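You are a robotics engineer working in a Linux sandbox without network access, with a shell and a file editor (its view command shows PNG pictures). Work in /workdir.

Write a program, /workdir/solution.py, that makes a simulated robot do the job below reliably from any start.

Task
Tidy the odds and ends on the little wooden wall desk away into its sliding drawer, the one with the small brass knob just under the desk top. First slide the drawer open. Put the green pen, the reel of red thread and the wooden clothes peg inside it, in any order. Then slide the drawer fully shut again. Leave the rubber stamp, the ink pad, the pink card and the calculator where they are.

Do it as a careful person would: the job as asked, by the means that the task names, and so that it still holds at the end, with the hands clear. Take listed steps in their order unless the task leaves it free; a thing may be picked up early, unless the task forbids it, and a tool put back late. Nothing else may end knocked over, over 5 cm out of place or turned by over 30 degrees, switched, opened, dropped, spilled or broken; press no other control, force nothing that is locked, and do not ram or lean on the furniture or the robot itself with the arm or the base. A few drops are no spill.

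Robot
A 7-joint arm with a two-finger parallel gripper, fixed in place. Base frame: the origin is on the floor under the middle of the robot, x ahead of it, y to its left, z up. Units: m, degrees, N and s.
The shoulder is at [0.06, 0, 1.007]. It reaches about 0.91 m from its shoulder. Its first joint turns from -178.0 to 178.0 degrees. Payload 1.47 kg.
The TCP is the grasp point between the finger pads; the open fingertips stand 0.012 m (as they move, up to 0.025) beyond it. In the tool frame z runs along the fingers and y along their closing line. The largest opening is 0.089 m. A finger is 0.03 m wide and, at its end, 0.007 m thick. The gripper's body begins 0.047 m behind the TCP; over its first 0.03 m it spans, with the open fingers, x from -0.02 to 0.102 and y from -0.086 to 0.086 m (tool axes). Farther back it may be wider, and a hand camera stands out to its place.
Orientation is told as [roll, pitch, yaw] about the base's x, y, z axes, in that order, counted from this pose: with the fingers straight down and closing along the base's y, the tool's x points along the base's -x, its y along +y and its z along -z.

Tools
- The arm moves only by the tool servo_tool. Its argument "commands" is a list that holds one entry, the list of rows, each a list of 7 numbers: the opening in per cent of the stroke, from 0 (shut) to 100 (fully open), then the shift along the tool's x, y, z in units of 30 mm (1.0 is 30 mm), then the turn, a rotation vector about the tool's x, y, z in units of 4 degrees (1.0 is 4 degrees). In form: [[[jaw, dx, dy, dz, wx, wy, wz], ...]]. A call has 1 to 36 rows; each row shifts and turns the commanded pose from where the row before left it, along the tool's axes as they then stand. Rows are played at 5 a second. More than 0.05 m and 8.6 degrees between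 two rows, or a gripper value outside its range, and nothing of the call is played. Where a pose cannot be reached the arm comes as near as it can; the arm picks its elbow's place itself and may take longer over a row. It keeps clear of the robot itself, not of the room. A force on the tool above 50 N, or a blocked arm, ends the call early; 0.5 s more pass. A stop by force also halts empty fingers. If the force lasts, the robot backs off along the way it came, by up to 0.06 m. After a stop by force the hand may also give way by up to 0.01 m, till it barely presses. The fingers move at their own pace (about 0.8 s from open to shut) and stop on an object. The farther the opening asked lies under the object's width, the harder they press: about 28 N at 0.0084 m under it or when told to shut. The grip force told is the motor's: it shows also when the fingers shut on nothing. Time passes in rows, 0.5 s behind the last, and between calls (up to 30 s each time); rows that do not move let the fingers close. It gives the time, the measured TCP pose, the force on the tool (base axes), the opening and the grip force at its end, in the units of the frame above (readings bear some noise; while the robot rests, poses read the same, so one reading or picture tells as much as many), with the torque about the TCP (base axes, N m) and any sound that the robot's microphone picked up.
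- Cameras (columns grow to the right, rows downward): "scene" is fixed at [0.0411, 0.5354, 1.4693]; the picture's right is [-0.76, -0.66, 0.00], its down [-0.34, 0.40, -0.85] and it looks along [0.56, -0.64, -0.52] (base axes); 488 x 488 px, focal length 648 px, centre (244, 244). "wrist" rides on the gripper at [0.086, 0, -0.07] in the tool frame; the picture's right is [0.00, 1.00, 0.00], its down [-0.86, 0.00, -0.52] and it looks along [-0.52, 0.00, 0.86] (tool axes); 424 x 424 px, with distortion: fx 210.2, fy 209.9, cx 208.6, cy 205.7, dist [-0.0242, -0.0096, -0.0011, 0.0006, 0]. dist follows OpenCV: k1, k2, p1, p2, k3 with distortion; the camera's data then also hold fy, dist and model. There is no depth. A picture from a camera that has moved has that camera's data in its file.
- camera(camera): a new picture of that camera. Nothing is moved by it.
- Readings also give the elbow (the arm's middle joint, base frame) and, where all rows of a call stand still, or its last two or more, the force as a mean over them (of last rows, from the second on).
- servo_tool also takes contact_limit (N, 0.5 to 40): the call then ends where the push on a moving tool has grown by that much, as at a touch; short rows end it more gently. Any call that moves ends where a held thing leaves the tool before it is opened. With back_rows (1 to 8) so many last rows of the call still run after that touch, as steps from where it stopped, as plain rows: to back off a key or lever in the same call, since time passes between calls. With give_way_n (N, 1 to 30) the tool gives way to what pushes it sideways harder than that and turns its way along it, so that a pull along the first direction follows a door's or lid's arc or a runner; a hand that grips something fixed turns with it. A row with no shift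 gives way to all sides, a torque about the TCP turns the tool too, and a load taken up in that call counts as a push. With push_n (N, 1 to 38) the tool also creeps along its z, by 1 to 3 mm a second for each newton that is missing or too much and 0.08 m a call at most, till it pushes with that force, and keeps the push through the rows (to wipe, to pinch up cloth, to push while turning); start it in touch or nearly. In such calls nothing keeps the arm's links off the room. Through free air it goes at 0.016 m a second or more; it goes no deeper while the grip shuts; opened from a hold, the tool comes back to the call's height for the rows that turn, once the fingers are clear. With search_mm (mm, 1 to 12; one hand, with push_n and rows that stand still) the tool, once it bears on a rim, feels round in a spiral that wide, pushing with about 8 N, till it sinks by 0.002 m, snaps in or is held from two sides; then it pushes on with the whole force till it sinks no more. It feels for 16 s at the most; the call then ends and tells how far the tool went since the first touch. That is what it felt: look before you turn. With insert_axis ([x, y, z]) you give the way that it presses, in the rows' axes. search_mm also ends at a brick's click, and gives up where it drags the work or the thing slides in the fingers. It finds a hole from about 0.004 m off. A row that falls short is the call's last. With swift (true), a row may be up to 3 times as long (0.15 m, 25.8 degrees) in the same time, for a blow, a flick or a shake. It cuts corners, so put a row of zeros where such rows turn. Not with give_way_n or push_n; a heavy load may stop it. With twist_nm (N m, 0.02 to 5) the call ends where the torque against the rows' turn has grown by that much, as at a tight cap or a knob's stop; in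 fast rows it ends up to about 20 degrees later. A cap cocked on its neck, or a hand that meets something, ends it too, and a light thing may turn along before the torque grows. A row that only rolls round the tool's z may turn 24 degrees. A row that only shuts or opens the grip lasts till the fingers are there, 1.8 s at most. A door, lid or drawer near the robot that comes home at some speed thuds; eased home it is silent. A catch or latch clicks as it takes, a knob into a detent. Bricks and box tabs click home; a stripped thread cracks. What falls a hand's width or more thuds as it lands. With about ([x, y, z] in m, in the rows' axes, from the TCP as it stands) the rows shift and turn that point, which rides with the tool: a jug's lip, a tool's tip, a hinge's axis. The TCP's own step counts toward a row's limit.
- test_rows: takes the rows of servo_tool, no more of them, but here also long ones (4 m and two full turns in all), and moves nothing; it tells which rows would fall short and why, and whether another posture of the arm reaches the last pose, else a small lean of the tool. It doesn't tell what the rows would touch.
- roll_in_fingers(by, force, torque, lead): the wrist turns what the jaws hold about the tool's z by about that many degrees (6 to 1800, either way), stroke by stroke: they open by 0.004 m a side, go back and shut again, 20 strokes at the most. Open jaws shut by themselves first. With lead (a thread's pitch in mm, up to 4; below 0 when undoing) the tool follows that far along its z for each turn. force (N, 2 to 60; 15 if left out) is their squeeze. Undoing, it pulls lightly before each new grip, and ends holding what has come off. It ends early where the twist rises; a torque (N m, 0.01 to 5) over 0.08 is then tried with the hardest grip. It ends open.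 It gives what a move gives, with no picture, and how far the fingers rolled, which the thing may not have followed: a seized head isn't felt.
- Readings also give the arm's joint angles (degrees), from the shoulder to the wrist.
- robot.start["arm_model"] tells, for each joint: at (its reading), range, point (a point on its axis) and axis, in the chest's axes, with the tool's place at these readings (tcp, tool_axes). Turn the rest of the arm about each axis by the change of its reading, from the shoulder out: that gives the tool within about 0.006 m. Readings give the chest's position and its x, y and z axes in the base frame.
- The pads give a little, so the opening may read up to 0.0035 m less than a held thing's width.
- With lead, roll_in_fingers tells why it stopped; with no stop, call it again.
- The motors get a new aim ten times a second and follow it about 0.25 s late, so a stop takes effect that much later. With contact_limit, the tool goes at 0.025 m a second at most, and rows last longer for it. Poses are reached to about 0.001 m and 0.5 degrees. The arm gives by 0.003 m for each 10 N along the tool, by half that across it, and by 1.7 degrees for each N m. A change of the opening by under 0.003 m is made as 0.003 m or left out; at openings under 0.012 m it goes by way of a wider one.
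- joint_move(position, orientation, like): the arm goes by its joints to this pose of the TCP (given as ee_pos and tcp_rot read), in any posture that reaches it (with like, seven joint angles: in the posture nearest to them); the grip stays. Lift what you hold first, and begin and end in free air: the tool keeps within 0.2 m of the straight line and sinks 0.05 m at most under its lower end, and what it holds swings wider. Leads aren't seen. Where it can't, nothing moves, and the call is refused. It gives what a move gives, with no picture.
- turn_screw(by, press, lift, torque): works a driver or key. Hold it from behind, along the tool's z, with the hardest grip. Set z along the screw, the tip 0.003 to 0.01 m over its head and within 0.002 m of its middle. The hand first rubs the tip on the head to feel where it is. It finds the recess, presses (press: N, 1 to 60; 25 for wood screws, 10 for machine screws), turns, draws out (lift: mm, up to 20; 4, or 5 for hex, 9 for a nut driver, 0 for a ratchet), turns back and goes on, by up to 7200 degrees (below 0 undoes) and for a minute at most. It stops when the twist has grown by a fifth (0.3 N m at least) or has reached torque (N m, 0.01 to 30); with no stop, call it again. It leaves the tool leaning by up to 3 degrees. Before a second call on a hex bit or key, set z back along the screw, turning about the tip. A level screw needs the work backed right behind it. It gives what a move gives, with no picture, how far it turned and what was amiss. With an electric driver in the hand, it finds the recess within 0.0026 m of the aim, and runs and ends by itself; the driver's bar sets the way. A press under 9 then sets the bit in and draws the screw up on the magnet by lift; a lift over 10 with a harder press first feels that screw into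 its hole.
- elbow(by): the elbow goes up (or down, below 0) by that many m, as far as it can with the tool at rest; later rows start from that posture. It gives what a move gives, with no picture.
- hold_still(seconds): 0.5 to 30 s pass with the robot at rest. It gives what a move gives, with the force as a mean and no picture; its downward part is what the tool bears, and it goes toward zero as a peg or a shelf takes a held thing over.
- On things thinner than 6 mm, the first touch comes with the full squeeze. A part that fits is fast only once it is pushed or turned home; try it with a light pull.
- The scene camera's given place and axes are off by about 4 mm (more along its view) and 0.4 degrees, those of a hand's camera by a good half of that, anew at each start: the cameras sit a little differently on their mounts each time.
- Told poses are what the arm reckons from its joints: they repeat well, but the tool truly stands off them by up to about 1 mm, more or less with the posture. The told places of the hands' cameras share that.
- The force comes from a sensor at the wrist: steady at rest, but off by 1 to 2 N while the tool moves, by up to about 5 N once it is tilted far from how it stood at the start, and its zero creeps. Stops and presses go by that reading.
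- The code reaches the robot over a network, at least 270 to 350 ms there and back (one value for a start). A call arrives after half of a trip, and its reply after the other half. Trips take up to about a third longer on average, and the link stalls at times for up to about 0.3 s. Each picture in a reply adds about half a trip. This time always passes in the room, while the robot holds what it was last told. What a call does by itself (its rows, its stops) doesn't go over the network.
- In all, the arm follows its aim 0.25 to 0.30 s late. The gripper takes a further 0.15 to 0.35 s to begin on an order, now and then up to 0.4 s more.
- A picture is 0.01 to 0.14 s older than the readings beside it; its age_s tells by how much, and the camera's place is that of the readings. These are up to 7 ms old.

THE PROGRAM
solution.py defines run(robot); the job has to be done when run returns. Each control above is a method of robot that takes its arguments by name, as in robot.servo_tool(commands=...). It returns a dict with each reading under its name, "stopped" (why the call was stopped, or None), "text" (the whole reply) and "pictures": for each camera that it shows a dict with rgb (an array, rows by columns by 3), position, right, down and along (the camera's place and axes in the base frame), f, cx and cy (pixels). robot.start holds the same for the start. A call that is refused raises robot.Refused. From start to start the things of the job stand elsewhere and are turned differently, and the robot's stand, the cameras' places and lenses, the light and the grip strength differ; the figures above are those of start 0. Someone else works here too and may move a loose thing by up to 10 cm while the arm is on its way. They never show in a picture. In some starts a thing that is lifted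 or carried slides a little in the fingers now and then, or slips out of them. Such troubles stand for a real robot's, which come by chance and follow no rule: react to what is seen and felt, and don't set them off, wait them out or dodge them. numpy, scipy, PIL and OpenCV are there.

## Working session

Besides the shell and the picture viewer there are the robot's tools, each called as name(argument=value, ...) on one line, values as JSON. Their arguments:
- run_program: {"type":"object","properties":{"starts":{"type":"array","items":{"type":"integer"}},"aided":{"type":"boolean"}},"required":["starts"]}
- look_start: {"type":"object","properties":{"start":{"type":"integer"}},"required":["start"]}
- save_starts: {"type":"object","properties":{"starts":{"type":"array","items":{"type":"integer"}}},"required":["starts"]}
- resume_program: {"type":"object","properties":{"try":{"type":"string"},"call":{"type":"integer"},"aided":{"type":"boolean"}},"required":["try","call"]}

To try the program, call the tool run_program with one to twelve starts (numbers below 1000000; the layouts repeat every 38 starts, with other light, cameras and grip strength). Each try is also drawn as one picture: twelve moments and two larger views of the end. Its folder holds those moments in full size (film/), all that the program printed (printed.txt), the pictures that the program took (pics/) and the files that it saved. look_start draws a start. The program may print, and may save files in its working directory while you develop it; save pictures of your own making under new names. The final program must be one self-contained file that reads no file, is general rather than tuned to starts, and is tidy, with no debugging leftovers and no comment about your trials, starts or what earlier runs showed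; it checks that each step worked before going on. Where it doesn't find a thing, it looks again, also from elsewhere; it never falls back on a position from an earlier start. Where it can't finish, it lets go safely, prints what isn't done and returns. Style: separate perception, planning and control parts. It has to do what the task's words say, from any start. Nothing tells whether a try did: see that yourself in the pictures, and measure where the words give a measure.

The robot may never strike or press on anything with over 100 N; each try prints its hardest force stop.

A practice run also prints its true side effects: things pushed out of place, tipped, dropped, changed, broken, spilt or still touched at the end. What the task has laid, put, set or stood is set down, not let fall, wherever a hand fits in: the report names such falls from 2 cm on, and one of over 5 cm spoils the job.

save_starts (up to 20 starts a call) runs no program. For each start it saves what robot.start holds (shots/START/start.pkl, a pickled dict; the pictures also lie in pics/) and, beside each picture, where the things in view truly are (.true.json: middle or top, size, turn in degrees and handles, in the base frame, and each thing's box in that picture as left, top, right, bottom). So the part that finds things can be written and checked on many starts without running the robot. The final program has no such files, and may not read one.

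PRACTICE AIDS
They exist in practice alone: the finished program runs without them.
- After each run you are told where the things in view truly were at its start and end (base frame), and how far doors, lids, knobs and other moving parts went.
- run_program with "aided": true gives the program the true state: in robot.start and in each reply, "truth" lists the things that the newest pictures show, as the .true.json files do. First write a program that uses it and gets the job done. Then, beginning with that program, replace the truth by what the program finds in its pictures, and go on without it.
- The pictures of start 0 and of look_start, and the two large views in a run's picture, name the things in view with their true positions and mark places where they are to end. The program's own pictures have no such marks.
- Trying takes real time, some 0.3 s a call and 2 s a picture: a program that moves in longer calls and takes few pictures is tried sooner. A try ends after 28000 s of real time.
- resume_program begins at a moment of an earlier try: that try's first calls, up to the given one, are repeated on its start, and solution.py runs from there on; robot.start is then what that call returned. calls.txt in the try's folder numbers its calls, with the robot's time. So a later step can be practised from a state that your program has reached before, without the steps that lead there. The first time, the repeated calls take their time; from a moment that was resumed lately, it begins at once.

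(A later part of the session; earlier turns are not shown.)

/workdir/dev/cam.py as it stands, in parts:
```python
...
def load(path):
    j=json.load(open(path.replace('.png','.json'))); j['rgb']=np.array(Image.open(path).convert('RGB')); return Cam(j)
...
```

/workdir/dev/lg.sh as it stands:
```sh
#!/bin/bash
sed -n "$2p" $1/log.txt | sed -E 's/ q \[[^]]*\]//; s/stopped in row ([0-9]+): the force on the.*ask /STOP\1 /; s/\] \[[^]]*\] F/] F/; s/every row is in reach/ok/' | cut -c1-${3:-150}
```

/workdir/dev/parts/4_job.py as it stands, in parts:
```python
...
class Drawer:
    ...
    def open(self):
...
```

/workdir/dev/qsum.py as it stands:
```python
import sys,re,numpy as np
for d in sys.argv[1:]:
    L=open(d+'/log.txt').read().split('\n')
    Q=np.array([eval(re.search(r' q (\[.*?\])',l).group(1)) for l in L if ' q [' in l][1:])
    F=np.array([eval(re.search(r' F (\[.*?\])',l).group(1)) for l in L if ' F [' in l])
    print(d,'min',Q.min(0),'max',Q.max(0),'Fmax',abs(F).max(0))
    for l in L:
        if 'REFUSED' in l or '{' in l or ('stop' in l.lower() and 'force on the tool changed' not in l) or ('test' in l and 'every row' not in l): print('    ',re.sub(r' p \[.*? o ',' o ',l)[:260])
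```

```bash
cd /workdir; dev/lg.sh runs/009_start1 '1,140' 170
```

```text
1 measure_desk/swing_to/move 3.7 p [0.4598, 0.2202, 1.1151] F [0.0, 0.1, -0.3] o 0.0889  
2 measure_desk/swing_to/straighten 5.3 p [0.4601, 0.22, 1.1146] F [0.4, 0.1, -0.3] o 0.0889  
3 <genexpr>/measure_desk/look camera wrist
4 <genexpr>/measure_desk/move 11.0 p [0.538, 0.2184, 0.9557] F [1.3, 0.5, -0.1] o 0.046  
5 <genexpr>/measure_desk/move 12.5 p [0.6012, 0.2205, 0.9372] F [0.2, 0.7, -0.2] o 0.046  
6 <genexpr>/measure_desk/look camera wrist
7 <genexpr>/measure_desk/move 14.8 p [0.5465, 0.2203, 0.8362] F [0.5, -0.1, -0.2] o 0.046  
8 <genexpr>/measure_desk/look camera wrist
9 open/take_knob/move 16.5 p [0.5472, 0.221, 0.8329] F [0.3, -0.2, -0.5] o 0.046  
10 open/take_knob/move 19.8 p [0.597, 0.221, 0.8036] F [0.3, 0.3, 0.0] o 0.046  
11 take_knob/grip_knob/grip 22.1 p [0.5969, 0.2217, 0.8033] F [-1.6, 1.9, -0.2] o 0.0216  
12 grip_knob/shift/move 23.2 p [0.5969, 0.2217, 0.8033] F [-2.1, 1.9, -0.2] o 0.0216  
13 slide/shift/move 25.3 p [0.5744, 0.2216, 0.8033] F [11.2, 3.9, -0.1] o 0.0216  
14 slide/shift/move 27.6 p [0.543, 0.2217, 0.8035] F [11.2, 2.3, -0.1] o 0.0216  
15 slide/shift/move 30.0 p [0.5127, 0.2217, 0.8033] F [12.0, 2.1, -0.3] o 0.0216  
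16 regrip/shift/move 31.1 p [0.5126, 0.2217, 0.8033] F [5.5, 0.6, -0.6] o 0.0216  
17 open/regrip/grip 33.0 p [0.5126, 0.2217, 0.8034] F [0.8, 0.2, -0.1] o 0.0343  
18 open/regrip/move 35.1 p [0.5133, 0.2233, 0.8048] F [0.7, 0.5, -0.1] o 0.0343  
19 regrip/grip_knob/grip 36.8 p [0.5132, 0.2221, 0.8049] F [-0.2, -2.5, 1.0] o 0.0216  
20 grip_knob/shift/move 38.0 p [0.5132, 0.2221, 0.8049] F [0.1, -2.6, 0.2] o 0.0216  
21 slide/shift/move 40.5 p [0.4819, 0.2221, 0.8048] F [11.5, 0.5, -1.1] o 0.0216  
22 slide/shift/move 43.0 p [0.4464, 0.222, 0.805] F [11.9, -0.6, -0.1] o 0.0216  
23 slide/shift/move 45.6 p [0.4097, 0.2221, 0.8047] F [11.5, -1.4, -1.2] o 0.0216  
24 leave_knob/shift/move 46.7 p [0.4096, 0.2221, 0.8047] F [8.6, -1.7, -0.4] o 0.0216  
25 open/leave_knob/grip 48.8 p [0.4096, 0.2222, 0.8048] F [0.4, -0.1, -0.4] o 0.0464  
26 open/leave_knob/move 50.5 p [0.4062, 0.2231, 0.8657] F [-0.1, -0.1, -0.3] o 0.0464  
27 leave_knob/sight_knob/move 51.9 p [0.4105, 0.2219, 0.9371] F [0.5, 0.0, -0.1] o 0.0464  
28 leave_knob/sight_knob/look camera wrist
29 survey/look_at/move 54.6 p [0.5676, 0.2204, 0.993] F [0.2, -0.1, -1.1] o 0.0889  
30 survey/look_at/look camera wrist
31 survey/look_at/move 56.6 p [0.6371, 0.22, 1.0338] F [-0.5, -0.2, -0.4] o 0.0884  
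32 survey/look_at/look camera wrist
      fit pen top [  64. -100.] 280.0 0.01 margin 0.58
      fit clothes peg top [62. 98.] 0.0 0.01 margin 0.42
      fit thread reel top [62. 18.] 0.0 0.04 margin 0.27
33 pick_up/reachable_grasp/can_reach test ok
34 tidy/pick_up/move 65.6 p [0.6716, 0.1198, 0.9389] F [0.4, 0.0, -0.4] o 0.0407  
35 pick_up/look_for/look camera wrist
      fit pen top [  62. -100.] 280.0 0.01 margin 0.64
36 tidy/pick_up/move 69.7 p [0.6698, 0.1201, 0.8933] F [0.1, 0.0, -0.5] o 0.0407  
37 pick_up/touch_down/move 73.3 p [0.6701, 0.1201, 0.8841] F [-0.3, 0.1, 0.7] o 0.0407 STOP13 
38 pick_up/look_for/look camera wrist
      fit pen top [  62. -100.] 280.0 0.01 margin 0.64
39 close_on/shift/move 75.7 p [0.6698, 0.1202, 0.8864] F [0.5, 0.1, 0.0] o 0.0407  
40 pick_up/close_on/grip 77.4 p [0.6697, 0.1202, 0.8864] F [0.3, 0.5, 0.7] o 0.0099  
41 carry_in/<genexpr>/can_reach test ok
42 tidy/carry_in/move 81.3 p [0.6698, 0.12, 0.9039] F [0.0, 0.0, -0.3] o 0.0099  
43 tidy/carry_in/move 84.4 p [0.5207, 0.1149, 0.9039] F [0.0, 0.0, -0.6] o 0.0099  
44 carry_in/lower/move 89.6 p [0.5208, 0.1154, 0.8006] F [0.1, -0.7, -0.3] o 0.0099  
45 carry_in/lower/move 93.7 p [0.521, 0.1154, 0.7881] F [0.4, -0.1, 0.0] o 0.0099 STOP16 
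46 carry_in/let_go/grip 95.2 p [0.521, 0.1154, 0.7881] F [0.4, 0.0, -0.2] o 0.0229  
47 carry_in/let_go/move 97.1 p [0.5207, 0.1155, 0.8378] F [-0.3, 0.2, -0.2] o 0.0229  
48 tidy/rise/move 98.8 p [0.5205, 0.1152, 0.9537] F [0.5, -0.2, -0.8] o 0.0229  
49 survey/look_at/move 102.3 p [0.5679, 0.2192, 0.9946] F [0.0, -0.1, 0.2] o 0.0889  
50 survey/look_at/look camera wrist
51 survey/look_at/move 105.3 p [0.6371, 0.2189, 1.0327] F [0.3, -0.2, -0.2] o 0.0889  
52 survey/look_at/look camera wrist
      fit pen floor [ -88. -104.] 270.0 0.01 margin 0.58
      fit clothes peg top [ 64. 100.] 0.0 0.01 margin 0.43
      fit thread reel top [62. 18.] 0.0 0.04 margin 0.26
53 pick_up/reachable_grasp/can_reach test would fall short: row 2 (row 2: the arm is stretched; short by 0.035 m and 0.0 degrees; another posture of the arm reaches the l
54 pick_up/reachable_grasp/can_reach test ok
55 tidy/pick_up/move 112.5 p [0.6639, 0.3154, 0.943] F [0.3, -0.1, 0.4] o 0.0429  
56 pick_up/look_for/look camera wrist
      fit clothes peg top [ 64. 100.] 0.0 0.01 margin 0.44
57 tidy/pick_up/move 117.1 p [0.668, 0.3173, 0.8941] F [-0.2, 0.3, -0.6] o 0.0429  
58 pick_up/touch_down/move 120.3 p [0.6687, 0.318, 0.8865] F [-0.4, -0.1, 0.9] o 0.0429 STOP12 
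59 pick_up/look_for/look camera wrist
60 close_on/shift/move 122.2 p [0.6688, 0.3184, 0.8875] F [-0.1, -0.1, -0.3] o 0.0429  
61 pick_up/close_on/grip 123.9 p [0.6688, 0.3183, 0.8875] F [0.0, -0.2, -0.3] o 0.0  
62 pick_up/close_on/grip 125.5 p [0.6688, 0.3184, 0.8875] F [0.1, -0.3, -0.1] o 0.0436  
63 tidy/pick_up/move 127.8 p [0.663, 0.3148, 0.9414] F [0.4, -0.3, -0.5] o 0.0431  
64 pick_up/reachable_grasp/can_reach test would fall short: row 2 (row 2: the arm is stretched; short by 0.021 m and 0.0 degrees; another posture of the arm reaches the l
65 pick_up/reachable_grasp/can_reach test ok
66 tidy/pick_up/move 131.5 p [0.663, 0.3156, 0.9427] F [0.1, 0.0, -0.3] o 0.0436  
67 pick_up/look_for/look camera wrist
      fit clothes peg top [ 82. 158.] 170.0 0.01 margin 0.11
68 pick_up/reachable_grasp/can_reach test would fall short: row 1, 2, 3 (row 1: the arm is stretched; short by 0.035 m and 5.0 degrees; no clear posture reaches the last 
69 pick_up/reachable_grasp/can_reach test would fall short: row 2, 3 (row 2: the arm is stretched; short by 0.025 m and 0.0 degrees; no clear posture reaches the last pos
70 pick_up/reachable_grasp/can_reach test ok
71 tidy/pick_up/move 135.9 p [0.6729, 0.3677, 0.9414] F [0.0, -0.6, -0.7] o 0.0431  
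72 pick_up/look_for/look camera wrist
      fit clothes peg top [ 88. 156.] 170.0 0.01 margin 0.34
73 tidy/pick_up/move 139.8 p [0.6884, 0.3719, 0.8974] F [0.0, 0.0, -0.2] o 0.0431  
74 pick_up/touch_down/move 143.3 p [0.6903, 0.3726, 0.8896] F [-0.6, -0.3, 0.2] o 0.0436 STOP13 
75 pick_up/look_for/look camera wrist
      fit clothes peg top [ 84. 158.] 170.0 0.01 margin 0.04
76 close_on/shift/move 146.1 p [0.6904, 0.3727, 0.8898] F [0.2, -0.3, -0.3] o 0.0431  
77 pick_up/close_on/grip 148.1 p [0.6904, 0.3727, 0.89] F [-0.3, -0.2, 0.3] o 0.0123  
78 carry_in/<genexpr>/can_reach test ok
79 tidy/carry_in/move 152.4 p [0.6902, 0.373, 0.9077] F [-0.1, -0.4, -0.2] o 0.0123  
80 tidy/carry_in/move 157.8 p [0.5554, 0.2045, 0.9069] F [0.4, 0.1, -0.5] o 0.0123  
81 carry_in/lower/move 162.9 p [0.5553, 0.2048, 0.8035] F [0.0, 0.3, -0.4] o 0.0123  
82 carry_in/lower/move 166.4 p [0.5554, 0.2052, 0.7923] F [0.3, 0.2, 0.2] o 0.0123 STOP13 
83 carry_in/let_go/grip 168.3 p [0.5554, 0.2052, 0.7923] F [0.2, 0.5, -0.2] o 0.0253  
84 carry_in/let_go/move 170.4 p [0.5477, 0.2137, 0.8409] F [0.1, 0.4, -0.3] o 0.0253  
85 tidy/rise/move 172.1 p [0.5484, 0.2143, 0.9529] F [-0.3, 0.3, -0.4] o 0.0253  
86 survey/look_at/move 175.6 p [0.568, 0.2192, 0.9941] F [0.2, -0.3, -0.1] o 0.0884  
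87 survey/look_at/look camera wrist
88 survey/look_at/move 177.6 p [0.6376, 0.2201, 1.0336] F [0.6, 0.3, -0.1] o 0.0884  
89 survey/look_at/look camera wrist
      fit pen floor [ -88. -102.] 270.0 0.01 margin 0.49
      fit clothes peg floor [-48. -20.] 90.0 0.01 margin 0.35
      fit thread reel top [62. 20.] 0.0 0.04 margin 0.25
90 pick_up/reachable_grasp/can_reach test ok
91 tidy/pick_up/move 186.3 p [0.6696, 0.2396, 0.9401] F [-0.4, -0.2, -0.2] o 0.0583  
92 pick_up/look_for/look camera wrist
      fit thread reel top [60. 18.] 0.0 0.04 margin 0.24
93 tidy/pick_up/move 190.3 p [0.6677, 0.2376, 0.892] F [-0.1, -0.2, 0.0] o 0.0583  
94 pick_up/touch_down/move 193.7 p [0.6677, 0.2373, 0.8813] F [-0.3, 0.4, 0.0] o 0.0583 STOP13 
95 pick_up/look_for/look camera wrist
      fit thread reel top [62. 16.] 0.0 0.04 margin 0.34
      fit thread reel top [62. 22.] 90.0 0.029 margin 0.21
96 close_on/shift/move 195.8 p [0.6679, 0.2375, 0.8856] F [-0.4, 0.1, -0.3] o 0.0583  
97 pick_up/close_on/grip 197.5 p [0.6678, 0.2376, 0.8853] F [-0.3, 0.1, -0.3] o 0.0288  
98 carry_in/<genexpr>/can_reach test ok
99 tidy/carry_in/move 202.0 p [0.6676, 0.2376, 0.9036] F [0.6, -0.4, -0.5] o 0.0288  
100 tidy/carry_in/move 205.6 p [0.52, 0.2568, 0.9028] F [0.0, 0.3, -0.2] o 0.0288  
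101 carry_in/lower/move 210.8 p [0.5202, 0.2574, 0.7995] F [0.1, 0.2, -0.5] o 0.0288  
102 carry_in/lower/move 214.7 p [0.5202, 0.2579, 0.7874] F [0.1, 0.1, 0.4] o 0.0288 STOP15 
103 carry_in/let_go/grip 216.3 p [0.5203, 0.2579, 0.7874] F [0.0, 0.1, 0.0] o 0.0416  
104 carry_in/let_go/move 218.2 p [0.52, 0.2577, 0.8372] F [0.2, -0.4, -0.2] o 0.0416  
105 tidy/rise/move 219.8 p [0.5211, 0.2563, 0.9535] F [-0.1, 0.1, -0.4] o 0.0416  
106 survey/look_at/move 224.0 p [0.5683, 0.2207, 0.9935] F [0.1, 0.3, 0.0] o 0.0884  
107 survey/look_at/look camera wrist
108 survey/look_at/move 226.0 p [0.6372, 0.2193, 1.0331] F [0.1, 0.8, -0.4] o 0.0884  
109 survey/look_at/look camera wrist
      fit pen floor [ -88. -104.] 270.0 0.01 margin 0.57
      fit clothes peg floor [-48. -20.] 90.0 0.01 margin 0.27
      fit thread reel floor [-86.  38.] 0.0 0.04 margin 0.31
110 run/shut/move 232.1 p [0.5369, 0.2197, 0.954] F [0.4, 0.2, -0.3] o 0.0455  
111 shut/sight_knob/move 234.2 p [0.4098, 0.2224, 0.9368] F [0.1, 0.2, -0.4] o 0.0455  
112 shut/sight_knob/look camera wrist
113 shut/take_knob/move 236.2 p [0.4105, 0.222, 0.8666] F [0.3, 0.2, -0.1] o 0.0455  
114 shut/take_knob/move 239.8 p [0.4092, 0.223, 0.8063] F [0.5, -0.3, -0.1] o 0.0455  
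115 take_knob/grip_knob/grip 241.4 p [0.409, 0.2225, 0.8067] F [-0.1, 0.1, -0.3] o 0.0216  
116 grip_knob/shift/move 242.5 p [0.409, 0.2225, 0.8067] F [0.6, 0.5, -0.3] o 0.0216  
117 slide/shift/move 245.0 p [0.4395, 0.2226, 0.8067] F [-10.4, -0.3, 4.0] o 0.0216  
118 slide/shift/move 247.6 p [0.4776, 0.2225, 0.8068] F [-11.3, -2.1, 3.3] o 0.0216  
119 slide/shift/move 250.1 p [0.5158, 0.2225, 0.8066] F [-10.1, -0.1, -0.7] o 0.0216  
```

```bash
cd /workdir; cat dev/ds.py; ls runs/009_start1 | tail -12; python3 - <<'E'
import pickle,glob
f=sorted(glob.glob('runs/009_start1/c*.pkl'))
d=pickle.load(open(f[-4],'rb')); print(f[-4],d['who']); 
for t in d['truth']: print(t)
E
```

```text
import pickle,glob,os,sys,json
import numpy as np
from PIL import Image,ImageDraw
def build(*parts):
    g={'__name__':'sol'}
    import types
    m=types.ModuleType('sol'); sys.modules['sol']=m
    exec(compile(''.join(open('/workdir/dev/parts/'+p).read()+'\n\n' for p in parts),'sol','exec'),m.__dict__)
    return m
def true_frame(S,s):
    from data import start
    st,k,yaw=start(s)
    return S.Frame(k+S.about_z(yaw)[:,0]*0.003,yaw)
def mkview(S,d):
    v=S.View(d['pic']); r=d['reading']
    if d['cam']=='wrist':
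        A=S.Rotation.from_euler('xyz',r['tcp_rot'],degrees=True).as_matrix()@S.FINGERS_DOWN
        v.hide([S.box_points(*b)@A.T+r['ee_pos'] for b in S.hand_boxes(r['opening'])])
    return v
def shots(S,pat='/workdir/runs/00[56]*'):
    for r in sorted(glob.glob(pat)):
        s=int(r.split('start')[1]); F=true_frame(S,s); last={}; out=0
        for f in sorted(glob.glob(r+'/c*.pkl')):
            d=pickle.load(open(f,'rb'))
            if d['cam']!='wrist': continue
            v=mkview(S,d); T={}
            for t in d['truth'] or []:
                if t['name'] in S.SIZES: T[t['name']]=dict(c=F.from_base(t['centre']),yaw=t['yaw']-F.yaw,tilt=t.get('tilt'))
                if 'drawer' in t['name'] and 'handles' in t: out=-F.from_base(t['handles'][0])[0]-0.003
            yield dict(name=f.split('runs/')[1][:-4],start=s,frame=F,base=v,view=v.within(F),T=T,out=out,tcp=F.from_base(d['reading']['ee_pos']),d=d)
c095.pkl
c107.pkl
c109.pkl
c112.pkl
c132.pkl
calls.txt
film
film.png
log.txt
pics
printed.txt
solution.py
runs/009_start1/c107.pkl survey/look_at/look
{'name': 'order desk drawer', 'centre': [0.536, 0.22, 0.782], 'handles': [[0.416, 0.22, 0.795]], 'moves': 'slides', 'axis': [-1.0, 0.0, 0.0], 'now': 0.1877, 'shut_open': [0.0, 0.203]}
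{'name': 'pen', 'centre': [0.52, 0.116, 0.767], 'size': [0.142, 0.012, 0.01], 'yaw': -90.0, 'tilt': 0, 'foot_top_z': [0.762, 0.772]}
{'name': 'order desk drawer', 'top': [0.56, 0.22, 0.762], 'size': [0.187, 0.404], 'yaw': 0.0}
{'name': 'thread reel', 'centre': [0.522, 0.26, 0.782], 'size': [0.029, 0.029, 0.04], 'yaw': -35.0, 'tilt': 0, 'foot_top_z': [0.762, 0.802]}
{'name': 'clothes peg', 'centre': [0.56, 0.204, 0.767], 'size': [0.072, 0.012, 0.01], 'yaw': -89.0, 'tilt': 0, 'foot_top_z': [0.762, 0.772]}
{'name': 'white candle', 'centre': [0.57, 0.295, 0.771], 'size': [0.095, 0.018, 0.018], 'yaw': 0.0, 'tilt': 9, 'foot_top_z': [0.761, 0.781]}
{'name': 'white candle', 'centre': [0.571, 0.324, 0.771], 'size': [0.095, 0.018, 0.018], 'yaw': 2.0, 'tilt': 9, 'foot_top_z': [0.761, 0.781]}
{'name': 'index card', 'centre': [0.785, 0.175, 0.867], 'size': [0.127, 0.076, 0.002], 'yaw': 90.0, 'tilt': 3, 'foot_top_z': [0.862, 0.871]}
{'name': 'white candle', 'centre': [0.571, 0.347, 0.771], 'size': [0.095, 0.018, 0.018], 'yaw': 0.0, 'tilt': 9, 'foot_top_z': [0.761, 0.781]}
{'name': 'white candle', 'centre': [0.57, 0.376, 0.771], 'size': [0.095, 0.018, 0.018], 'yaw': 0.0, 'tilt': 9, 'foot_top_z': [0.761, 0.781]}
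{'name': 'ink pad', 'centre': [0.83, 0.29, 0.868], 'size': [0.11, 0.144, 0.016], 'yaw': -90.0, 'tilt': 0, 'foot_top_z': [0.86, 0.876]}
{'name': 'white candle', 'centre': [0.571, 0.399, 0.771], 'size': [0.095, 0.018, 0.018], 'yaw': 0.0, 'tilt': 9, 'foot_top_z': [0.761, 0.781]}
{'name': 'calculator', 'centre': [0.81, 0.06, 0.87], 'size': [0.1, 0.145, 0.02], 'yaw': -84.0, 'tilt': 0, 'foot_top_z': [0.86, 0.88]}
{'name': 'rubber stamp', 'centre': [0.84, 0.41, 0.899], 'size': [0.062, 0.032, 0.078], 'yaw': -90.0, 'tilt': 0, 'foot_top_z': [0.86, 0.938], 'handles': [[0.84, 0.41, 0.921]]}
```

run_program(starts=[0,6,7,8,10,11,12,13,15,16,18,19], aided=true)

```text
start 0: the program ran to its end; ended at 246 s after 116 calls; force stops 0; side effects: none; picture: runs/010_start0/film.png
truly, at the start (base frame, m): order desk drawer middle [0.773, 0.02, 0.782], slid to 0.0 (shut 0.0, open 0.203); pen middle [0.72, -0.08, 0.865], turned -80.0 degrees; thread reel middle [0.72, 0.04, 0.88], turned 0.0 degrees; clothes peg middle [0.72, 0.12, 0.865], turned 0.0 degrees
truly, at the end (base frame, m): order desk drawer middle [0.773, 0.02, 0.782], slid to 0.0 (shut 0.0, open 0.203); index card middle [0.835, -0.025, 0.867], turned 90.0 degrees; ink pad middle [0.88, 0.09, 0.868], turned -90.0 degrees; calculator middle [0.86, -0.14, 0.87], turned -84.0 degrees
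truly, parts that move: order desk drawer slides from 0 (shut) to 203 (open) mm: 0 at the start, 0 to 188.1 on the way, 0 at the end
Done: the pen, the clothes peg and the thread reel are in the shut drawer.

start 6: the program ran to its end; ended at 254 s after 116 calls; force stops 0; side effects: none; picture: runs/010_start6/film.png
truly, at the start (base frame, m): order desk drawer middle [0.723, 0.07, 0.782], slid to 0.0 (shut 0.0, open 0.203); pen middle [0.67, -0.03, 0.865], turned -80.0 degrees; thread reel middle [0.67, 0.09, 0.88], turned 0.0 degrees; clothes peg middle [0.67, 0.17, 0.865], turned 0.0 degrees
truly, at the end (base frame, m): order desk drawer middle [0.723, 0.07, 0.782], slid to -0.0 (shut 0.0, open 0.203); index card middle [0.785, 0.025, 0.867], turned 90.0 degrees; ink pad middle [0.83, 0.14, 0.868], turned -90.0 degrees; calculator middle [0.81, -0.09, 0.87], turned -84.0 degrees; rubber stamp middle [0.84, 0.26, 0.899], turned -90.0 degrees; ceiling fan regulator middle [0.859, 0.15, 1.25], turned to 0.0 degrees (shut 0.0, open 240.0)
truly, parts that move: order desk drawer slides from 0 (shut) to 203 (open) mm: 0 at the start, 0 to 190.2 on the way, -0 at the end; ceiling fan regulator turns from 0 (shut) to 240 (open) degrees: 0 at the start, 0 to 0 on the way, 0 at the end
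Done: the pen, the clothes peg and the thread reel are in the shut drawer.

start 7: the program ran to its end; ended at 271 s after 119 calls; force stops 0; side effects: none; picture: runs/010_start7/film.png
truly, at the start (base frame, m): order desk drawer middle [0.455, -0.426, 0.782], slid to 0.0 (shut 0.0, open 0.203); pen middle [0.347, -0.459, 0.865], turned -125.0 degrees; thread reel middle [0.431, -0.375, 0.88], turned -45.0 degrees; clothes peg middle [0.488, -0.318, 0.865], turned -45.0 degrees
truly, at the end (base frame, m): order desk drawer middle [0.455, -0.426, 0.782], slid to 0.0 (shut 0.0, open 0.203); index card middle [0.467, -0.502, 0.867], turned 45.0 degrees; ink pad middle [0.58, -0.452, 0.868], turned -135.0 degrees; calculator middle [0.403, -0.601, 0.87], turned -129.0 degrees; rubber stamp middle [0.672, -0.374, 0.899], turned -135.0 degrees; ceiling fan regulator middle [0.608, -0.466, 1.25], turned to 0.0 degrees (shut 0.0, open 240.0)
truly, parts that move: order desk drawer slides from 0 (shut) to 203 (open) mm: 0 at the start, 0 to 189.4 on the way, 0 at the end; ceiling fan regulator turns from 0 (shut) to 240 (open) degrees: 0 at the start, 0 to 0 on the way, 0 at the end; wash room light switch turns from -7 (shut) to 7 (open) degrees: 7 at the start, 7 to 7 on the way, 7 at the end; work light switch turns from -7 (shut) to 7 (open) degrees: 7 at the start, 7 to 7 on the way, 7 at the end; sink light switch turns from -7 (shut) to 7 (open) degrees: -7 at the start, -7 to -7 on the way, -7 at the end
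Done: the pen, the clothes peg and the thread reel are in the shut drawer.

start 8: the program ran to its end; ended at 252 s after 116 calls; force stops 0; side effects: none; picture: runs/010_start8/film.png
truly, at the start (base frame, m): order desk drawer middle [0.773, 0.02, 0.782], slid to 0.0 (shut 0.0, open 0.203); pen middle [0.72, -0.08, 0.865], turned -80.0 degrees; thread reel middle [0.72, 0.04, 0.88], turned 0.0 degrees; clothes peg middle [0.72, 0.12, 0.865], turned 0.0 degrees
truly, at the end (base frame, m): order desk drawer middle [0.773, 0.02, 0.782], slid to 0.0 (shut 0.0, open 0.203); index card middle [0.835, -0.025, 0.867], turned 90.0 degrees; ink pad middle [0.88, 0.09, 0.868], turned -90.0 degrees; calculator middle [0.86, -0.14, 0.87], turned -84.0 degrees; rubber stamp middle [0.89, 0.21, 0.899], turned -90.0 degrees; ceiling fan regulator middle [0.909, 0.1, 1.25], turned to 0.0 degrees (shut 0.0, open 240.0)
truly, parts that move: order desk drawer slides from 0 (shut) to 203 (open) mm: 0 at the start, 0 to 187.1 on the way, 0 at the end; ceiling fan regulator turns from 0 (shut) to 240 (open) degrees: 0 at the start, 0 to 0 on the way, 0 at the end; wash room light switch turns from -7 (shut) to 7 (open) degrees: 7 at the start, 7 to 7 on the way, 7 at the end; work light switch turns from -7 (shut) to 7 (open) degrees: 7 at the start, 7 to 7 on the way, 7 at the end; sink light switch turns from -7 (shut) to 7 (open) degrees: -7 at the start, -7 to -7 on the way, -7 at the end
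Done: the pen, the clothes peg and the thread reel are in the shut drawer.

start 10: the program ran to its end; ended at 88 s after 51 calls; force stops 0; side effects: none; picture: runs/010_start10/film.png
truly, at the start (base frame, m): order desk drawer middle [0.723, 0.07, 0.782], slid to 0.0 (shut 0.0, open 0.203); pen middle [0.67, -0.03, 0.865], turned -80.0 degrees; thread reel middle [0.67, 0.09, 0.88], turned 0.0 degrees; clothes peg middle [0.67, 0.17, 0.865], turned 0.0 degrees
truly, at the end (base frame, m): order desk drawer middle [0.697, 0.07, 0.782], slid to 0.0264 (shut 0.0, open 0.203); pen middle [0.67, -0.03, 0.865], turned -80.0 degrees; thread reel middle [0.67, 0.09, 0.88], turned 0.0 degrees; clothes peg middle [0.67, 0.17, 0.865], turned 0.0 degrees; index card middle [0.785, 0.025, 0.867], turned 90.0 degrees; ink pad middle [0.83, 0.14, 0.868], turned -90.0 degrees; calculator middle [0.81, -0.09, 0.87], turned -84.0 degrees; rubber stamp middle [0.84, 0.26, 0.899], turned -90.0 degrees; ceiling fan regulator middle [0.859, 0.15, 1.25], turned to 0.0 degrees (shut 0.0, open 240.0)
truly, parts that move: order desk drawer slides from 0 (shut) to 203 (open) mm: 0 at the start, 0 to 26.4 on the way, 26.4 at the end; ceiling fan regulator turns from 0 (shut) to 240 (open) degrees: 0 at the start, 0 to 0 on the way, 0 at the end
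Stopped: the drawer did not open.
Not done: the pen is not known to be in the drawer.
Not done: the clothes peg is not known to be in the drawer.
Not done: the thread reel is not known to be in the drawer.
Not done: the drawer has not been shut.

start 11: the program ran to its end; ended at 249 s after 117 calls; force stops 0; side effects: none; picture: runs/010_start11/film.png
truly, at the start (base frame, m): order desk drawer middle [0.773, 0.17, 0.782], slid to 0.0 (shut 0.0, open 0.203); pen middle [0.72, 0.07, 0.865], turned -80.0 degrees; thread reel middle [0.72, 0.19, 0.88], turned 0.0 degrees; clothes peg middle [0.72, 0.27, 0.865], turned 0.0 degrees
truly, at the end (base frame, m): order desk drawer middle [0.773, 0.17, 0.782], slid to 0.0 (shut 0.0, open 0.203); index card middle [0.835, 0.125, 0.867], turned 90.0 degrees; ink pad middle [0.88, 0.24, 0.868], turned -90.0 degrees; calculator middle [0.86, 0.01, 0.87], turned -84.0 degrees; rubber stamp middle [0.89, 0.36, 0.899], turned -90.0 degrees
truly, parts that move: order desk drawer slides from 0 (shut) to 203 (open) mm: 0 at the start, 0 to 186.9 on the way, 0 at the end
Done: the pen, the clothes peg and the thread reel are in the shut drawer.

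start 12: the program ran to its end; ended at 247 s after 116 calls; force stops 0; side effects: none; picture: runs/010_start12/film.png
truly, at the start (base frame, m): order desk drawer middle [0.773, 0.02, 0.782], slid to 0.0 (shut 0.0, open 0.203); pen middle [0.72, -0.08, 0.865], turned -80.0 degrees; thread reel middle [0.72, 0.04, 0.88], turned 0.0 degrees; clothes peg middle [0.72, 0.12, 0.865], turned 0.0 degrees
truly, at the end (base frame, m): order desk drawer middle [0.773, 0.02, 0.782], slid to 0.0 (shut 0.0, open 0.203); index card middle [0.835, -0.025, 0.867], turned 90.0 degrees; ink pad middle [0.88, 0.09, 0.868], turned -90.0 degrees; calculator middle [0.86, -0.14, 0.87], turned -84.0 degrees; rubber stamp middle [0.89, 0.21, 0.899], turned -90.0 degrees; ceiling fan regulator middle [0.909, 0.1, 1.25], turned to 0.0 degrees (shut 0.0, open 240.0)
truly, parts that move: order desk drawer slides from 0 (shut) to 203 (open) mm: 0 at the start, 0 to 188.4 on the way, 0 at the end; ceiling fan regulator turns from 0 (shut) to 240 (open) degrees: 0 at the start, 0 to 0 on the way, 0 at the end; wash room light switch turns from -7 (shut) to 7 (open) degrees: 7 at the start, 7 to 7 on the way, 7 at the end; work light switch turns from -7 (shut) to 7 (open) degrees: 7 at the start, 7 to 7 on the way, 7 at the end; sink light switch turns from -7 (shut) to 7 (open) degrees: -7 at the start, -7 to -7 on the way, -7 at the end
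Done: the pen, the clothes peg and the thread reel are in the shut drawer.

start 13: the program ran to its end; ended at 254 s after 122 calls; force stops 0; side effects: none; picture: runs/010_start13/film.png
truly, at the start (base frame, m): order desk drawer middle [0.673, 0.12, 0.782], slid to 0.0 (shut 0.0, open 0.203); pen middle [0.62, 0.02, 0.865], turned -80.0 degrees; thread reel middle [0.62, 0.14, 0.88], turned 0.0 degrees; clothes peg middle [0.62, 0.22, 0.865], turned 0.0 degrees; ceiling fan regulator middle [0.809, 0.2, 1.25], turned to 0.0 degrees (shut 0.0, open 240.0)
truly, at the end (base frame, m): order desk drawer middle [0.673, 0.12, 0.782], slid to 0.0 (shut 0.0, open 0.203); index card middle [0.735, 0.075, 0.867], turned 90.0 degrees; ink pad middle [0.78, 0.19, 0.868], turned -90.0 degrees; calculator middle [0.76, -0.04, 0.87], turned -84.0 degrees; rubber stamp middle [0.79, 0.31, 0.899], turned -90.0 degrees; ceiling fan regulator middle [0.809, 0.2, 1.25], turned to 0.0 degrees (shut 0.0, open 240.0)
truly, parts that move: order desk drawer slides from 0 (shut) to 203 (open) mm: 0 at the start, 0 to 187 on the way, 0 at the end; ceiling fan regulator turns from 0 (shut) to 240 (open) degrees: 0 at the start, 0 to 0 on the way, 0 at the end
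Done: the pen, the clothes peg and the thread reel are in the shut drawer.

start 15: the program ran to its end; ended at 237 s after 117 calls; force stops 0; side effects: none; picture: runs/010_start15/film.png
truly, at the start (base frame, m): order desk drawer middle [0.773, 0.17, 0.782], slid to 0.0 (shut 0.0, open 0.203); pen middle [0.72, 0.07, 0.865], turned -80.0 degrees; thread reel middle [0.72, 0.19, 0.88], turned 0.0 degrees; clothes peg middle [0.72, 0.27, 0.865], turned 0.0 degrees
truly, at the end (base frame, m): order desk drawer middle [0.773, 0.17, 0.782], slid to 0.0 (shut 0.0, open 0.203); index card middle [0.835, 0.125, 0.867], turned 90.0 degrees; ink pad middle [0.88, 0.24, 0.868], turned -90.0 degrees; calculator middle [0.86, 0.01, 0.87], turned -84.0 degrees; rubber stamp middle [0.89, 0.36, 0.899], turned -90.0 degrees; ceiling fan regulator middle [0.909, 0.25, 1.25], turned to -0.0 degrees (shut 0.0, open 240.0)
truly, parts that move: order desk drawer slides from 0 (shut) to 203 (open) mm: 0 at the start, 0 to 188.7 on the way, 0 at the end; ceiling fan regulator turns from 0 (shut) to 240 (open) degrees: -0 at the start, -0 to -0 on the way, -0 at the end; wash room light switch turns from -7 (shut) to 7 (open) degrees: 7 at the start, 7 to 7 on the way, 7 at the end
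Done: the pen, the clothes peg and the thread reel are in the shut drawer.

start 16: the program ran to its end; ended at 240 s after 119 calls; force stops 0; side effects: none; picture: runs/010_start16/film.png
truly, at the start (base frame, m): order desk drawer middle [0.723, 0.12, 0.782], slid to 0.0 (shut 0.0, open 0.203); pen middle [0.67, 0.02, 0.865], turned -80.0 degrees; thread reel middle [0.67, 0.14, 0.88], turned 0.0 degrees; clothes peg middle [0.67, 0.22, 0.865], turned 0.0 degrees
truly, at the end (base frame, m): order desk drawer middle [0.723, 0.12, 0.782], slid to 0.0 (shut 0.0, open 0.203); index card middle [0.785, 0.075, 0.867], turned 90.0 degrees; ink pad middle [0.83, 0.19, 0.868], turned -90.0 degrees; calculator middle [0.81, -0.04, 0.87], turned -84.0 degrees; rubber stamp middle [0.84, 0.31, 0.899], turned -90.0 degrees
truly, parts that move: order desk drawer slides from 0 (shut) to 203 (open) mm: 0 at the start, 0 to 187.8 on the way, 0 at the end
Done: the pen, the clothes peg and the thread reel are in the shut drawer.

start 18: the program ran to its end; ended at 250 s after 116 calls; force stops 0; side effects: none; picture: runs/010_start18/film.png
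truly, at the start (base frame, m): order desk drawer middle [0.723, 0.17, 0.782], slid to 0.0 (shut 0.0, open 0.203); pen middle [0.67, 0.07, 0.865], turned -80.0 degrees; thread reel middle [0.67, 0.19, 0.88], turned 0.0 degrees; clothes peg middle [0.67, 0.27, 0.865], turned 0.0 degrees
truly, at the end (base frame, m): order desk drawer middle [0.723, 0.17, 0.782], slid to 0.0 (shut 0.0, open 0.203); index card middle [0.785, 0.125, 0.867], turned 90.0 degrees; ink pad middle [0.83, 0.24, 0.868], turned -90.0 degrees; calculator middle [0.81, 0.01, 0.87], turned -84.0 degrees
truly, parts that move: order desk drawer slides from 0 (shut) to 203 (open) mm: 0 at the start, 0 to 188.3 on the way, 0 at the end
Done: the pen, the clothes peg and the thread reel are in the shut drawer.

start 19: the program ran to its end; ended at 247 s after 116 calls; force stops 0; side effects: none; picture: runs/010_start19/film.png
truly, at the start (base frame, m): order desk drawer middle [0.723, 0.07, 0.782], slid to 0.0 (shut 0.0, open 0.203); pen middle [0.67, -0.03, 0.865], turned -80.0 degrees; thread reel middle [0.67, 0.09, 0.88], turned 0.0 degrees; clothes peg middle [0.67, 0.17, 0.865], turned 0.0 degrees
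truly, at the end (base frame, m): order desk drawer middle [0.723, 0.07, 0.782], slid to 0.0 (shut 0.0, open 0.203); index card middle [0.785, 0.025, 0.867], turned 90.0 degrees; ink pad middle [0.83, 0.14, 0.868], turned -90.0 degrees; calculator middle [0.81, -0.09, 0.87], turned -84.0 degrees; rubber stamp middle [0.84, 0.26, 0.899], turned -90.0 degrees; ceiling fan regulator middle [0.859, 0.15, 1.25], turned to 0.0 degrees (shut 0.0, open 240.0)
truly, parts that move: order desk drawer slides from 0 (shut) to 203 (open) mm: 0 at the start, 0 to 186.6 on the way, 0 at the end; ceiling fan regulator turns from 0 (shut) to 240 (open) degrees: 0 at the start, 0 to 0 on the way, 0 at the end
Done: the pen, the clothes peg and the thread reel are in the shut drawer.
```

```bash
cd /workdir; cut -c1-260 runs/010_start10/log.txt; python3 dev/qsum.py runs/010*
```

```text
1 measure_desk/swing_to/move 3.3 p [0.4366, 0.1315, 1.1157] [-0.2, -0.1, -30.3] F [0.0, 0.4, 0.2] o 0.089 q [34, -15, -12, 108, -3, 87, -127]  
2 measure_desk/swing_to/straighten 4.8 p [0.4367, 0.1319, 1.1153] [-0.1, -0.1, -11.9] F [0.1, 0.3, 0.4] o 0.089 q [26, -15, -5, 108, -2, 87, -147]  
3 <genexpr>/measure_desk/look camera wrist
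4 <genexpr>/measure_desk/move 9.6 p [0.5351, 0.0694, 0.955] [-11.8, 0.1, 0.0] F [-0.1, 0.3, 0.1] o 0.0464 q [22, 5, -9, 113, -12, 65, -162]  
5 <genexpr>/measure_desk/move 11.1 p [0.6002, 0.072, 0.9371] [-11.9, 0.1, -0.1] F [0.3, 0.1, 0.5] o 0.0464 q [20, 18, -9, 100, -10, 66, -164]  
6 <genexpr>/measure_desk/look camera wrist
7 <genexpr>/measure_desk/move 13.4 p [0.5423, 0.0726, 0.8385] [-12.9, -19.5, 4.0] F [0.0, 0.1, 0.6] o 0.0464 q [24, 8, -13, 137, -38, 22, -137]  
8 <genexpr>/measure_desk/look camera wrist
9 open/take_knob/move 15.1 p [0.5451, 0.0714, 0.8332] [-12.9, -19.5, 4.5] F [0.3, -0.2, 0.2] o 0.0464 q [24, 9, -14, 137, -38, 21, -137]  
10 open/take_knob/move 18.4 p [0.5949, 0.071, 0.8037] [-12.4, -19.7, 3.9] F [0.1, 0.0, 0.1] o 0.0464 q [21, 20, -12, 127, -35, 18, -140]  
11 take_knob/grip_knob/grip 20.8 p [0.5946, 0.0721, 0.8036] [-12.3, -19.7, 4.0] F [0.4, 2.5, -0.1] o 0.0218 q [21, 20, -12, 127, -35, 18, -140]  
12 grip_knob/shift/move 21.8 p [0.5946, 0.0721, 0.8036] [-12.3, -19.6, 4.0] F [-2.1, 1.6, 0.6] o 0.0218 q [21, 20, -12, 127, -35, 18, -140]  
13 slide/shift/move 23.9 p [0.5746, 0.0725, 0.8067] [-12.1, -20.5, 3.9] F [14.8, 2.2, -3.2] o 0.0218 q [22, 17, -14, 132, -39, 16, -136]  
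14 slide/shift/move 25.1 p [0.555, 0.0716, 0.8027] [-12.4, -19.7, 4.0] F [-0.2, -0.1, 0.1] o 0.0 q [24, 15, -14, 135, -41, 17, -134] stopped in row 3: the held thing left the tool; the commanded pose is  
15 leave_knob/shift/move 26.2 p [0.5553, 0.0716, 0.8024] [-12.4, -19.7, 3.9] F [-0.1, 0.1, 0.5] o 0.0 q [24, 15, -14, 135, -41, 16, -134]  
16 open/leave_knob/grip 27.9 p [0.5553, 0.0716, 0.8024] [-12.4, -19.7, 3.9] F [-0.1, 0.2, 0.6] o 0.0461 q [24, 15, -14, 135, -41, 16, -134]  
17 open/leave_knob/move 29.6 p [0.5046, 0.0714, 0.8325] [-12.4, -19.7, 3.9] F [0.0, 0.3, 0.1] o 0.0461 q [25, 2, -14, 144, -44, 20, -132]  
18 leave_knob/sight_knob/move 31.3 p [0.5596, 0.0735, 0.9368] [-11.9, 0.3, 0.3] F [0.3, -0.2, 0.3] o 0.0461 q [23, 10, -11, 110, -11, 64, -163]  
19 leave_knob/sight_knob/look camera wrist
20 open/take_knob/move 33.6 p [0.5398, 0.0719, 0.8336] [-12.7, -19.7, 4.0] F [0.3, 0.3, 0.5] o 0.0461 q [25, 8, -15, 138, -39, 21, -136]  
21 open/take_knob/move 36.8 p [0.5889, 0.0721, 0.803] [-12.7, -19.6, 4.0] F [0.0, 0.1, 0.3] o 0.0461 q [22, 20, -13, 128, -36, 18, -139]  
22 take_knob/grip_knob/grip 38.5 p [0.5887, 0.0718, 0.8031] [-12.9, -19.5, 4.0] F [-0.4, -1.6, 0.6] o 0.0218 q [22, 20, -13, 128, -36, 18, -138]  
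23 grip_knob/shift/move 39.6 p [0.5887, 0.0718, 0.8031] [-12.9, -19.6, 4.0] F [0.1, -1.3, 0.3] o 0.0218 q [22, 20, -13, 128, -36, 18, -138]  
24 slide/shift/move 42.0 p [0.5501, 0.0728, 0.8031] [-12.9, -19.6, 4.0] F [0.1, -0.1, 0.4] o 0.0 q [25, 14, -16, 135, -42, 17, -132] stopped in row 8: the held thing left the tool; the commanded pose is  
25 leave_knob/shift/move 43.1 p [0.5502, 0.0725, 0.8029] [-12.9, -19.5, 4.0] F [-0.1, -0.2, 0.4] o 0.0 q [25, 14, -16, 135, -42, 17, -133]  
26 open/leave_knob/grip 44.8 p [0.5502, 0.0725, 0.8029] [-12.9, -19.5, 4.0] F [-0.2, -0.2, 0.3] o 0.0461 q [25, 14, -16, 135, -42, 17, -133]  
27 open/leave_knob/move 46.6 p [0.5, 0.0731, 0.833] [-12.9, -19.6, 4.0] F [0.1, 0.1, 0.5] o 0.0461 q [26, 2, -15, 145, -44, 22, -130]  
28 leave_knob/sight_knob/move 48.3 p [0.5539, 0.0728, 0.9363] [-12.0, 0.2, 0.0] F [0.4, 0.2, 0.0] o 0.0461 q [25, 10, -12, 111, -11, 63, -162]  
29 leave_knob/sight_knob/look camera wrist
30 open/take_knob/move 50.5 p [0.5343, 0.0716, 0.8332] [-12.9, -19.8, 4.3] F [0.2, -0.2, 0.0] o 0.0461 q [26, 7, -16, 139, -40, 21, -135]  
31 open/take_knob/move 53.7 p [0.5831, 0.0712, 0.8026] [-12.8, -19.7, 4.3] F [0.0, -0.2, 0.7] o 0.0461 q [23, 19, -14, 129, -36, 17, -138]  
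32 take_knob/grip_knob/grip 55.7 p [0.5829, 0.0717, 0.8027] [-12.8, -19.7, 4.4] F [-0.2, 1.3, 0.4] o 0.0218 q [23, 19, -14, 129, -36, 17, -138]  
33 grip_knob/shift/move 56.7 p [0.5829, 0.0717, 0.8027] [-12.7, -19.7, 4.4] F [-0.4, 1.9, 0.4] o 0.0218 q [23, 19, -14, 129, -36, 17, -138]  
34 slide/shift/move 59.1 p [0.5463, 0.0709, 0.8035] [-12.6, -19.5, 3.9] F [0.1, 0.4, 0.4] o 0.0 q [26, 14, -16, 136, -41, 17, -133] stopped in row 8: the held thing left the tool; the commanded pose is  
35 leave_knob/shift/move 60.2 p [0.5463, 0.0709, 0.8035] [-12.6, -19.5, 3.9] F [0.0, 0.1, 0.3] o 0.0 q [26, 14, -16, 136, -41, 17, -133]  
36 open/leave_knob/grip 62.1 p [0.5463, 0.0709, 0.8035] [-12.6, -19.5, 3.9] F [0.0, 0.1, 0.5] o 0.0454 q [26, 14, -16, 136, -41, 17, -133]  
37 open/leave_knob/move 63.8 p [0.4957, 0.0718, 0.8337] [-12.6, -19.6, 4.0] F [0.1, -0.2, 0.4] o 0.0454 q [27, 1, -16, 146, -44, 21, -131]  
38 leave_knob/sight_knob/move 65.4 p [0.5501, 0.0719, 0.9353] [-12.1, 0.3, -0.3] F [-0.1, -0.2, -0.2] o 0.0454 q [26, 9, -14, 112, -11, 63, -162]  
39 leave_knob/sight_knob/look camera wrist
40 open/take_knob/move 67.7 p [0.5276, 0.072, 0.8344] [-12.7, -19.8, 4.2] F [0.1, 0.0, 0.0] o 0.0454 q [27, 6, -17, 140, -40, 21, -135]  
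41 open/take_knob/move 70.9 p [0.5756, 0.0713, 0.8022] [-12.7, -19.7, 4.2] F [0.0, -0.3, 0.5] o 0.0454 q [24, 18, -15, 131, -37, 17, -138]  
42 take_knob/grip_knob/grip 73.2 p [0.5751, 0.0717, 0.8021] [-12.5, -19.3, 4.3] F [-0.6, 2.4, 0.2] o 0.0218 q [24, 18, -15, 131, -36, 17, -139]  
43 grip_knob/shift/move 74.2 p [0.5751, 0.0717, 0.8021] [-12.4, -19.3, 4.3] F [0.1, 1.7, 0.2] o 0.0218 q [24, 18, -15, 131, -36, 17, -139]  
44 slide/shift/move 76.7 p [0.543, 0.0721, 0.803] [-12.5, -19.4, 4.2] F [-0.1, 0.0, 0.2] o 0.0 q [26, 13, -17, 137, -41, 16, -133] stopped in row 7: the held thing left the tool; the commanded pose is  
45 leave_knob/shift/move 77.8 p [0.5428, 0.072, 0.8029] [-12.5, -19.4, 4.2] F [0.1, 0.0, 0.2] o 0.0 q [26, 13, -17, 137, -41, 16, -133]  
46 open/leave_knob/grip 79.7 p [0.5429, 0.072, 0.8029] [-12.5, -19.4, 4.2] F [0.1, -0.1, 0.2] o 0.0454 q [26, 13, -17, 137, -41, 16, -133]  
47 open/leave_knob/move 81.4 p [0.4922, 0.0723, 0.8331] [-12.5, -19.4, 4.3] F [-0.1, -0.3, 0.1] o 0.0454 q [28, 0, -16, 146, -44, 21, -131]  
48 leave_knob/sight_knob/move 83.2 p [0.5473, 0.0729, 0.9372] [-12.0, -0.1, 0.0] F [0.0, 0.4, 0.1] o 0.0454 q [27, 8, -14, 112, -11, 63, -162]  
49 leave_knob/sight_knob/look camera wrist
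50 run/let_go/grip 85.4 p [0.5472, 0.0726, 0.9369] [-12.1, -0.1, -0.1] F [0.0, 0.5, 0.2] o 0.0582 q [27, 8, -14, 113, -11, 63, -162]  
51 run/let_go/move 87.5 p [0.5469, 0.0832, 0.9853] [-12.1, -0.1, 0.0] F [-0.1, 0.1, 0.0] o 0.0582 q [28, 6, -13, 107, -11, 70, -162]  
runs/010_start0 min [  -2  -10  -25   58  -44   12 -170] max [ 24  48   2 142  18  87   2] Fmax [12.3  2.1  6.2]
runs/010_start10 min [  20  -15  -17  100  -44   16 -164] max [  28   20   -5  146   -2   87 -130] Fmax [14.8  2.5  3.2]
     14 slide/shift/move 25.1 o 0.0 q [24, 15, -14, 135, -41, 17, -134] stopped in row 3: the held thing left the tool; the commanded pose is  
     24 slide/shift/move 42.0 o 0.0 q [25, 14, -16, 135, -42, 17, -132] stopped in row 8: the held thing left the tool; the commanded pose is  
     34 slide/shift/move 59.1 o 0.0 q [26, 14, -16, 136, -41, 17, -133] stopped in row 8: the held thing left the tool; the commanded pose is  
     44 slide/shift/move 76.7 o 0.0 q [26, 13, -17, 137, -41, 16, -133] stopped in row 7: the held thing left the tool; the commanded pose is  
runs/010_start11 min [  19    0  -36   45  -30   20 -168] max [ 56  54  -7 131  25  88 -75] Fmax [13.6  3.9  5.3]
     53 pick_up/reachable_grasp/can_reach test would fall short: row 1, 2, 3 (row 1: the arm is stretched; short by 0.021 m and 2.0 degrees; no clear posture reaches the last pose from here; it doe
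runs/010_start12 min [  -3  -10  -17   58  -46   13 -169] max [ 20  47   6 141  12  87   5] Fmax [15.5  4.2  7.9]
runs/010_start13 min [  -3  -25  -72   72  -56   17 -169] max [ 88  52  26 154  43  89   0] Fmax [13.3  4.8  6.4]
runs/010_start15 min [   6   -1   -8   47  -45   25 -160] max [ 30  51  16 130   4  88 -34] Fmax [12.4  4.1  5.8]
     53 pick_up/reachable_grasp/can_reach test would fall short: row 1, 2, 3 (row 1: the arm is stretched; short by 0.021 m and 2.0 degrees; no clear posture reaches the last pose from here; it doe
runs/010_start16 min [  11  -12  -26   49  -48   18 -164] max [ 42  52   5 144  13  86 -72] Fmax [10.7  3.   5.5]
     113 press_home/shift/move 231.5 o 0.0216 q [32, 23, -18, 123, -27, 21, -141] stopped in row 27: the force on the tool changed by as much as was ask {'heard': 'thud'}
runs/010_start18 min [  15  -18  -24   59  -45   22 -164] max [ 48  46   7 139  12  87 -31] Fmax [9.2 3.9 5.5]
runs/010_start19 min [  11  -18  -33   73  -50   14 -167] max [ 43  38  -2 148  17  87   6] Fmax [11.6  3.2  5.2]
     110 press_home/shift/move 238.0 o 0.0217 q [31, 21, -22, 127, -26, 17, -147] stopped in row 28: the force on the tool changed by as much as was ask {'heard': 'thud'}
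runs/010_start6 min [  10  -17  -32   74  -49   14 -166] max [ 42  39  -2 149  17  87   7] Fmax [9.6 3.6 4.9]
runs/010_start7 min [ -82  -39  -43  103  -11   12 -159] max [ -2  22  28 167  68  93 170] Fmax [6.7 7.9 5.1]
runs/010_start8 min [  -5  -10  -14   57  -47   14 -169] max [ 18  46   9 141  10  87   6] Fmax [14.4  2.4  7.1]
```

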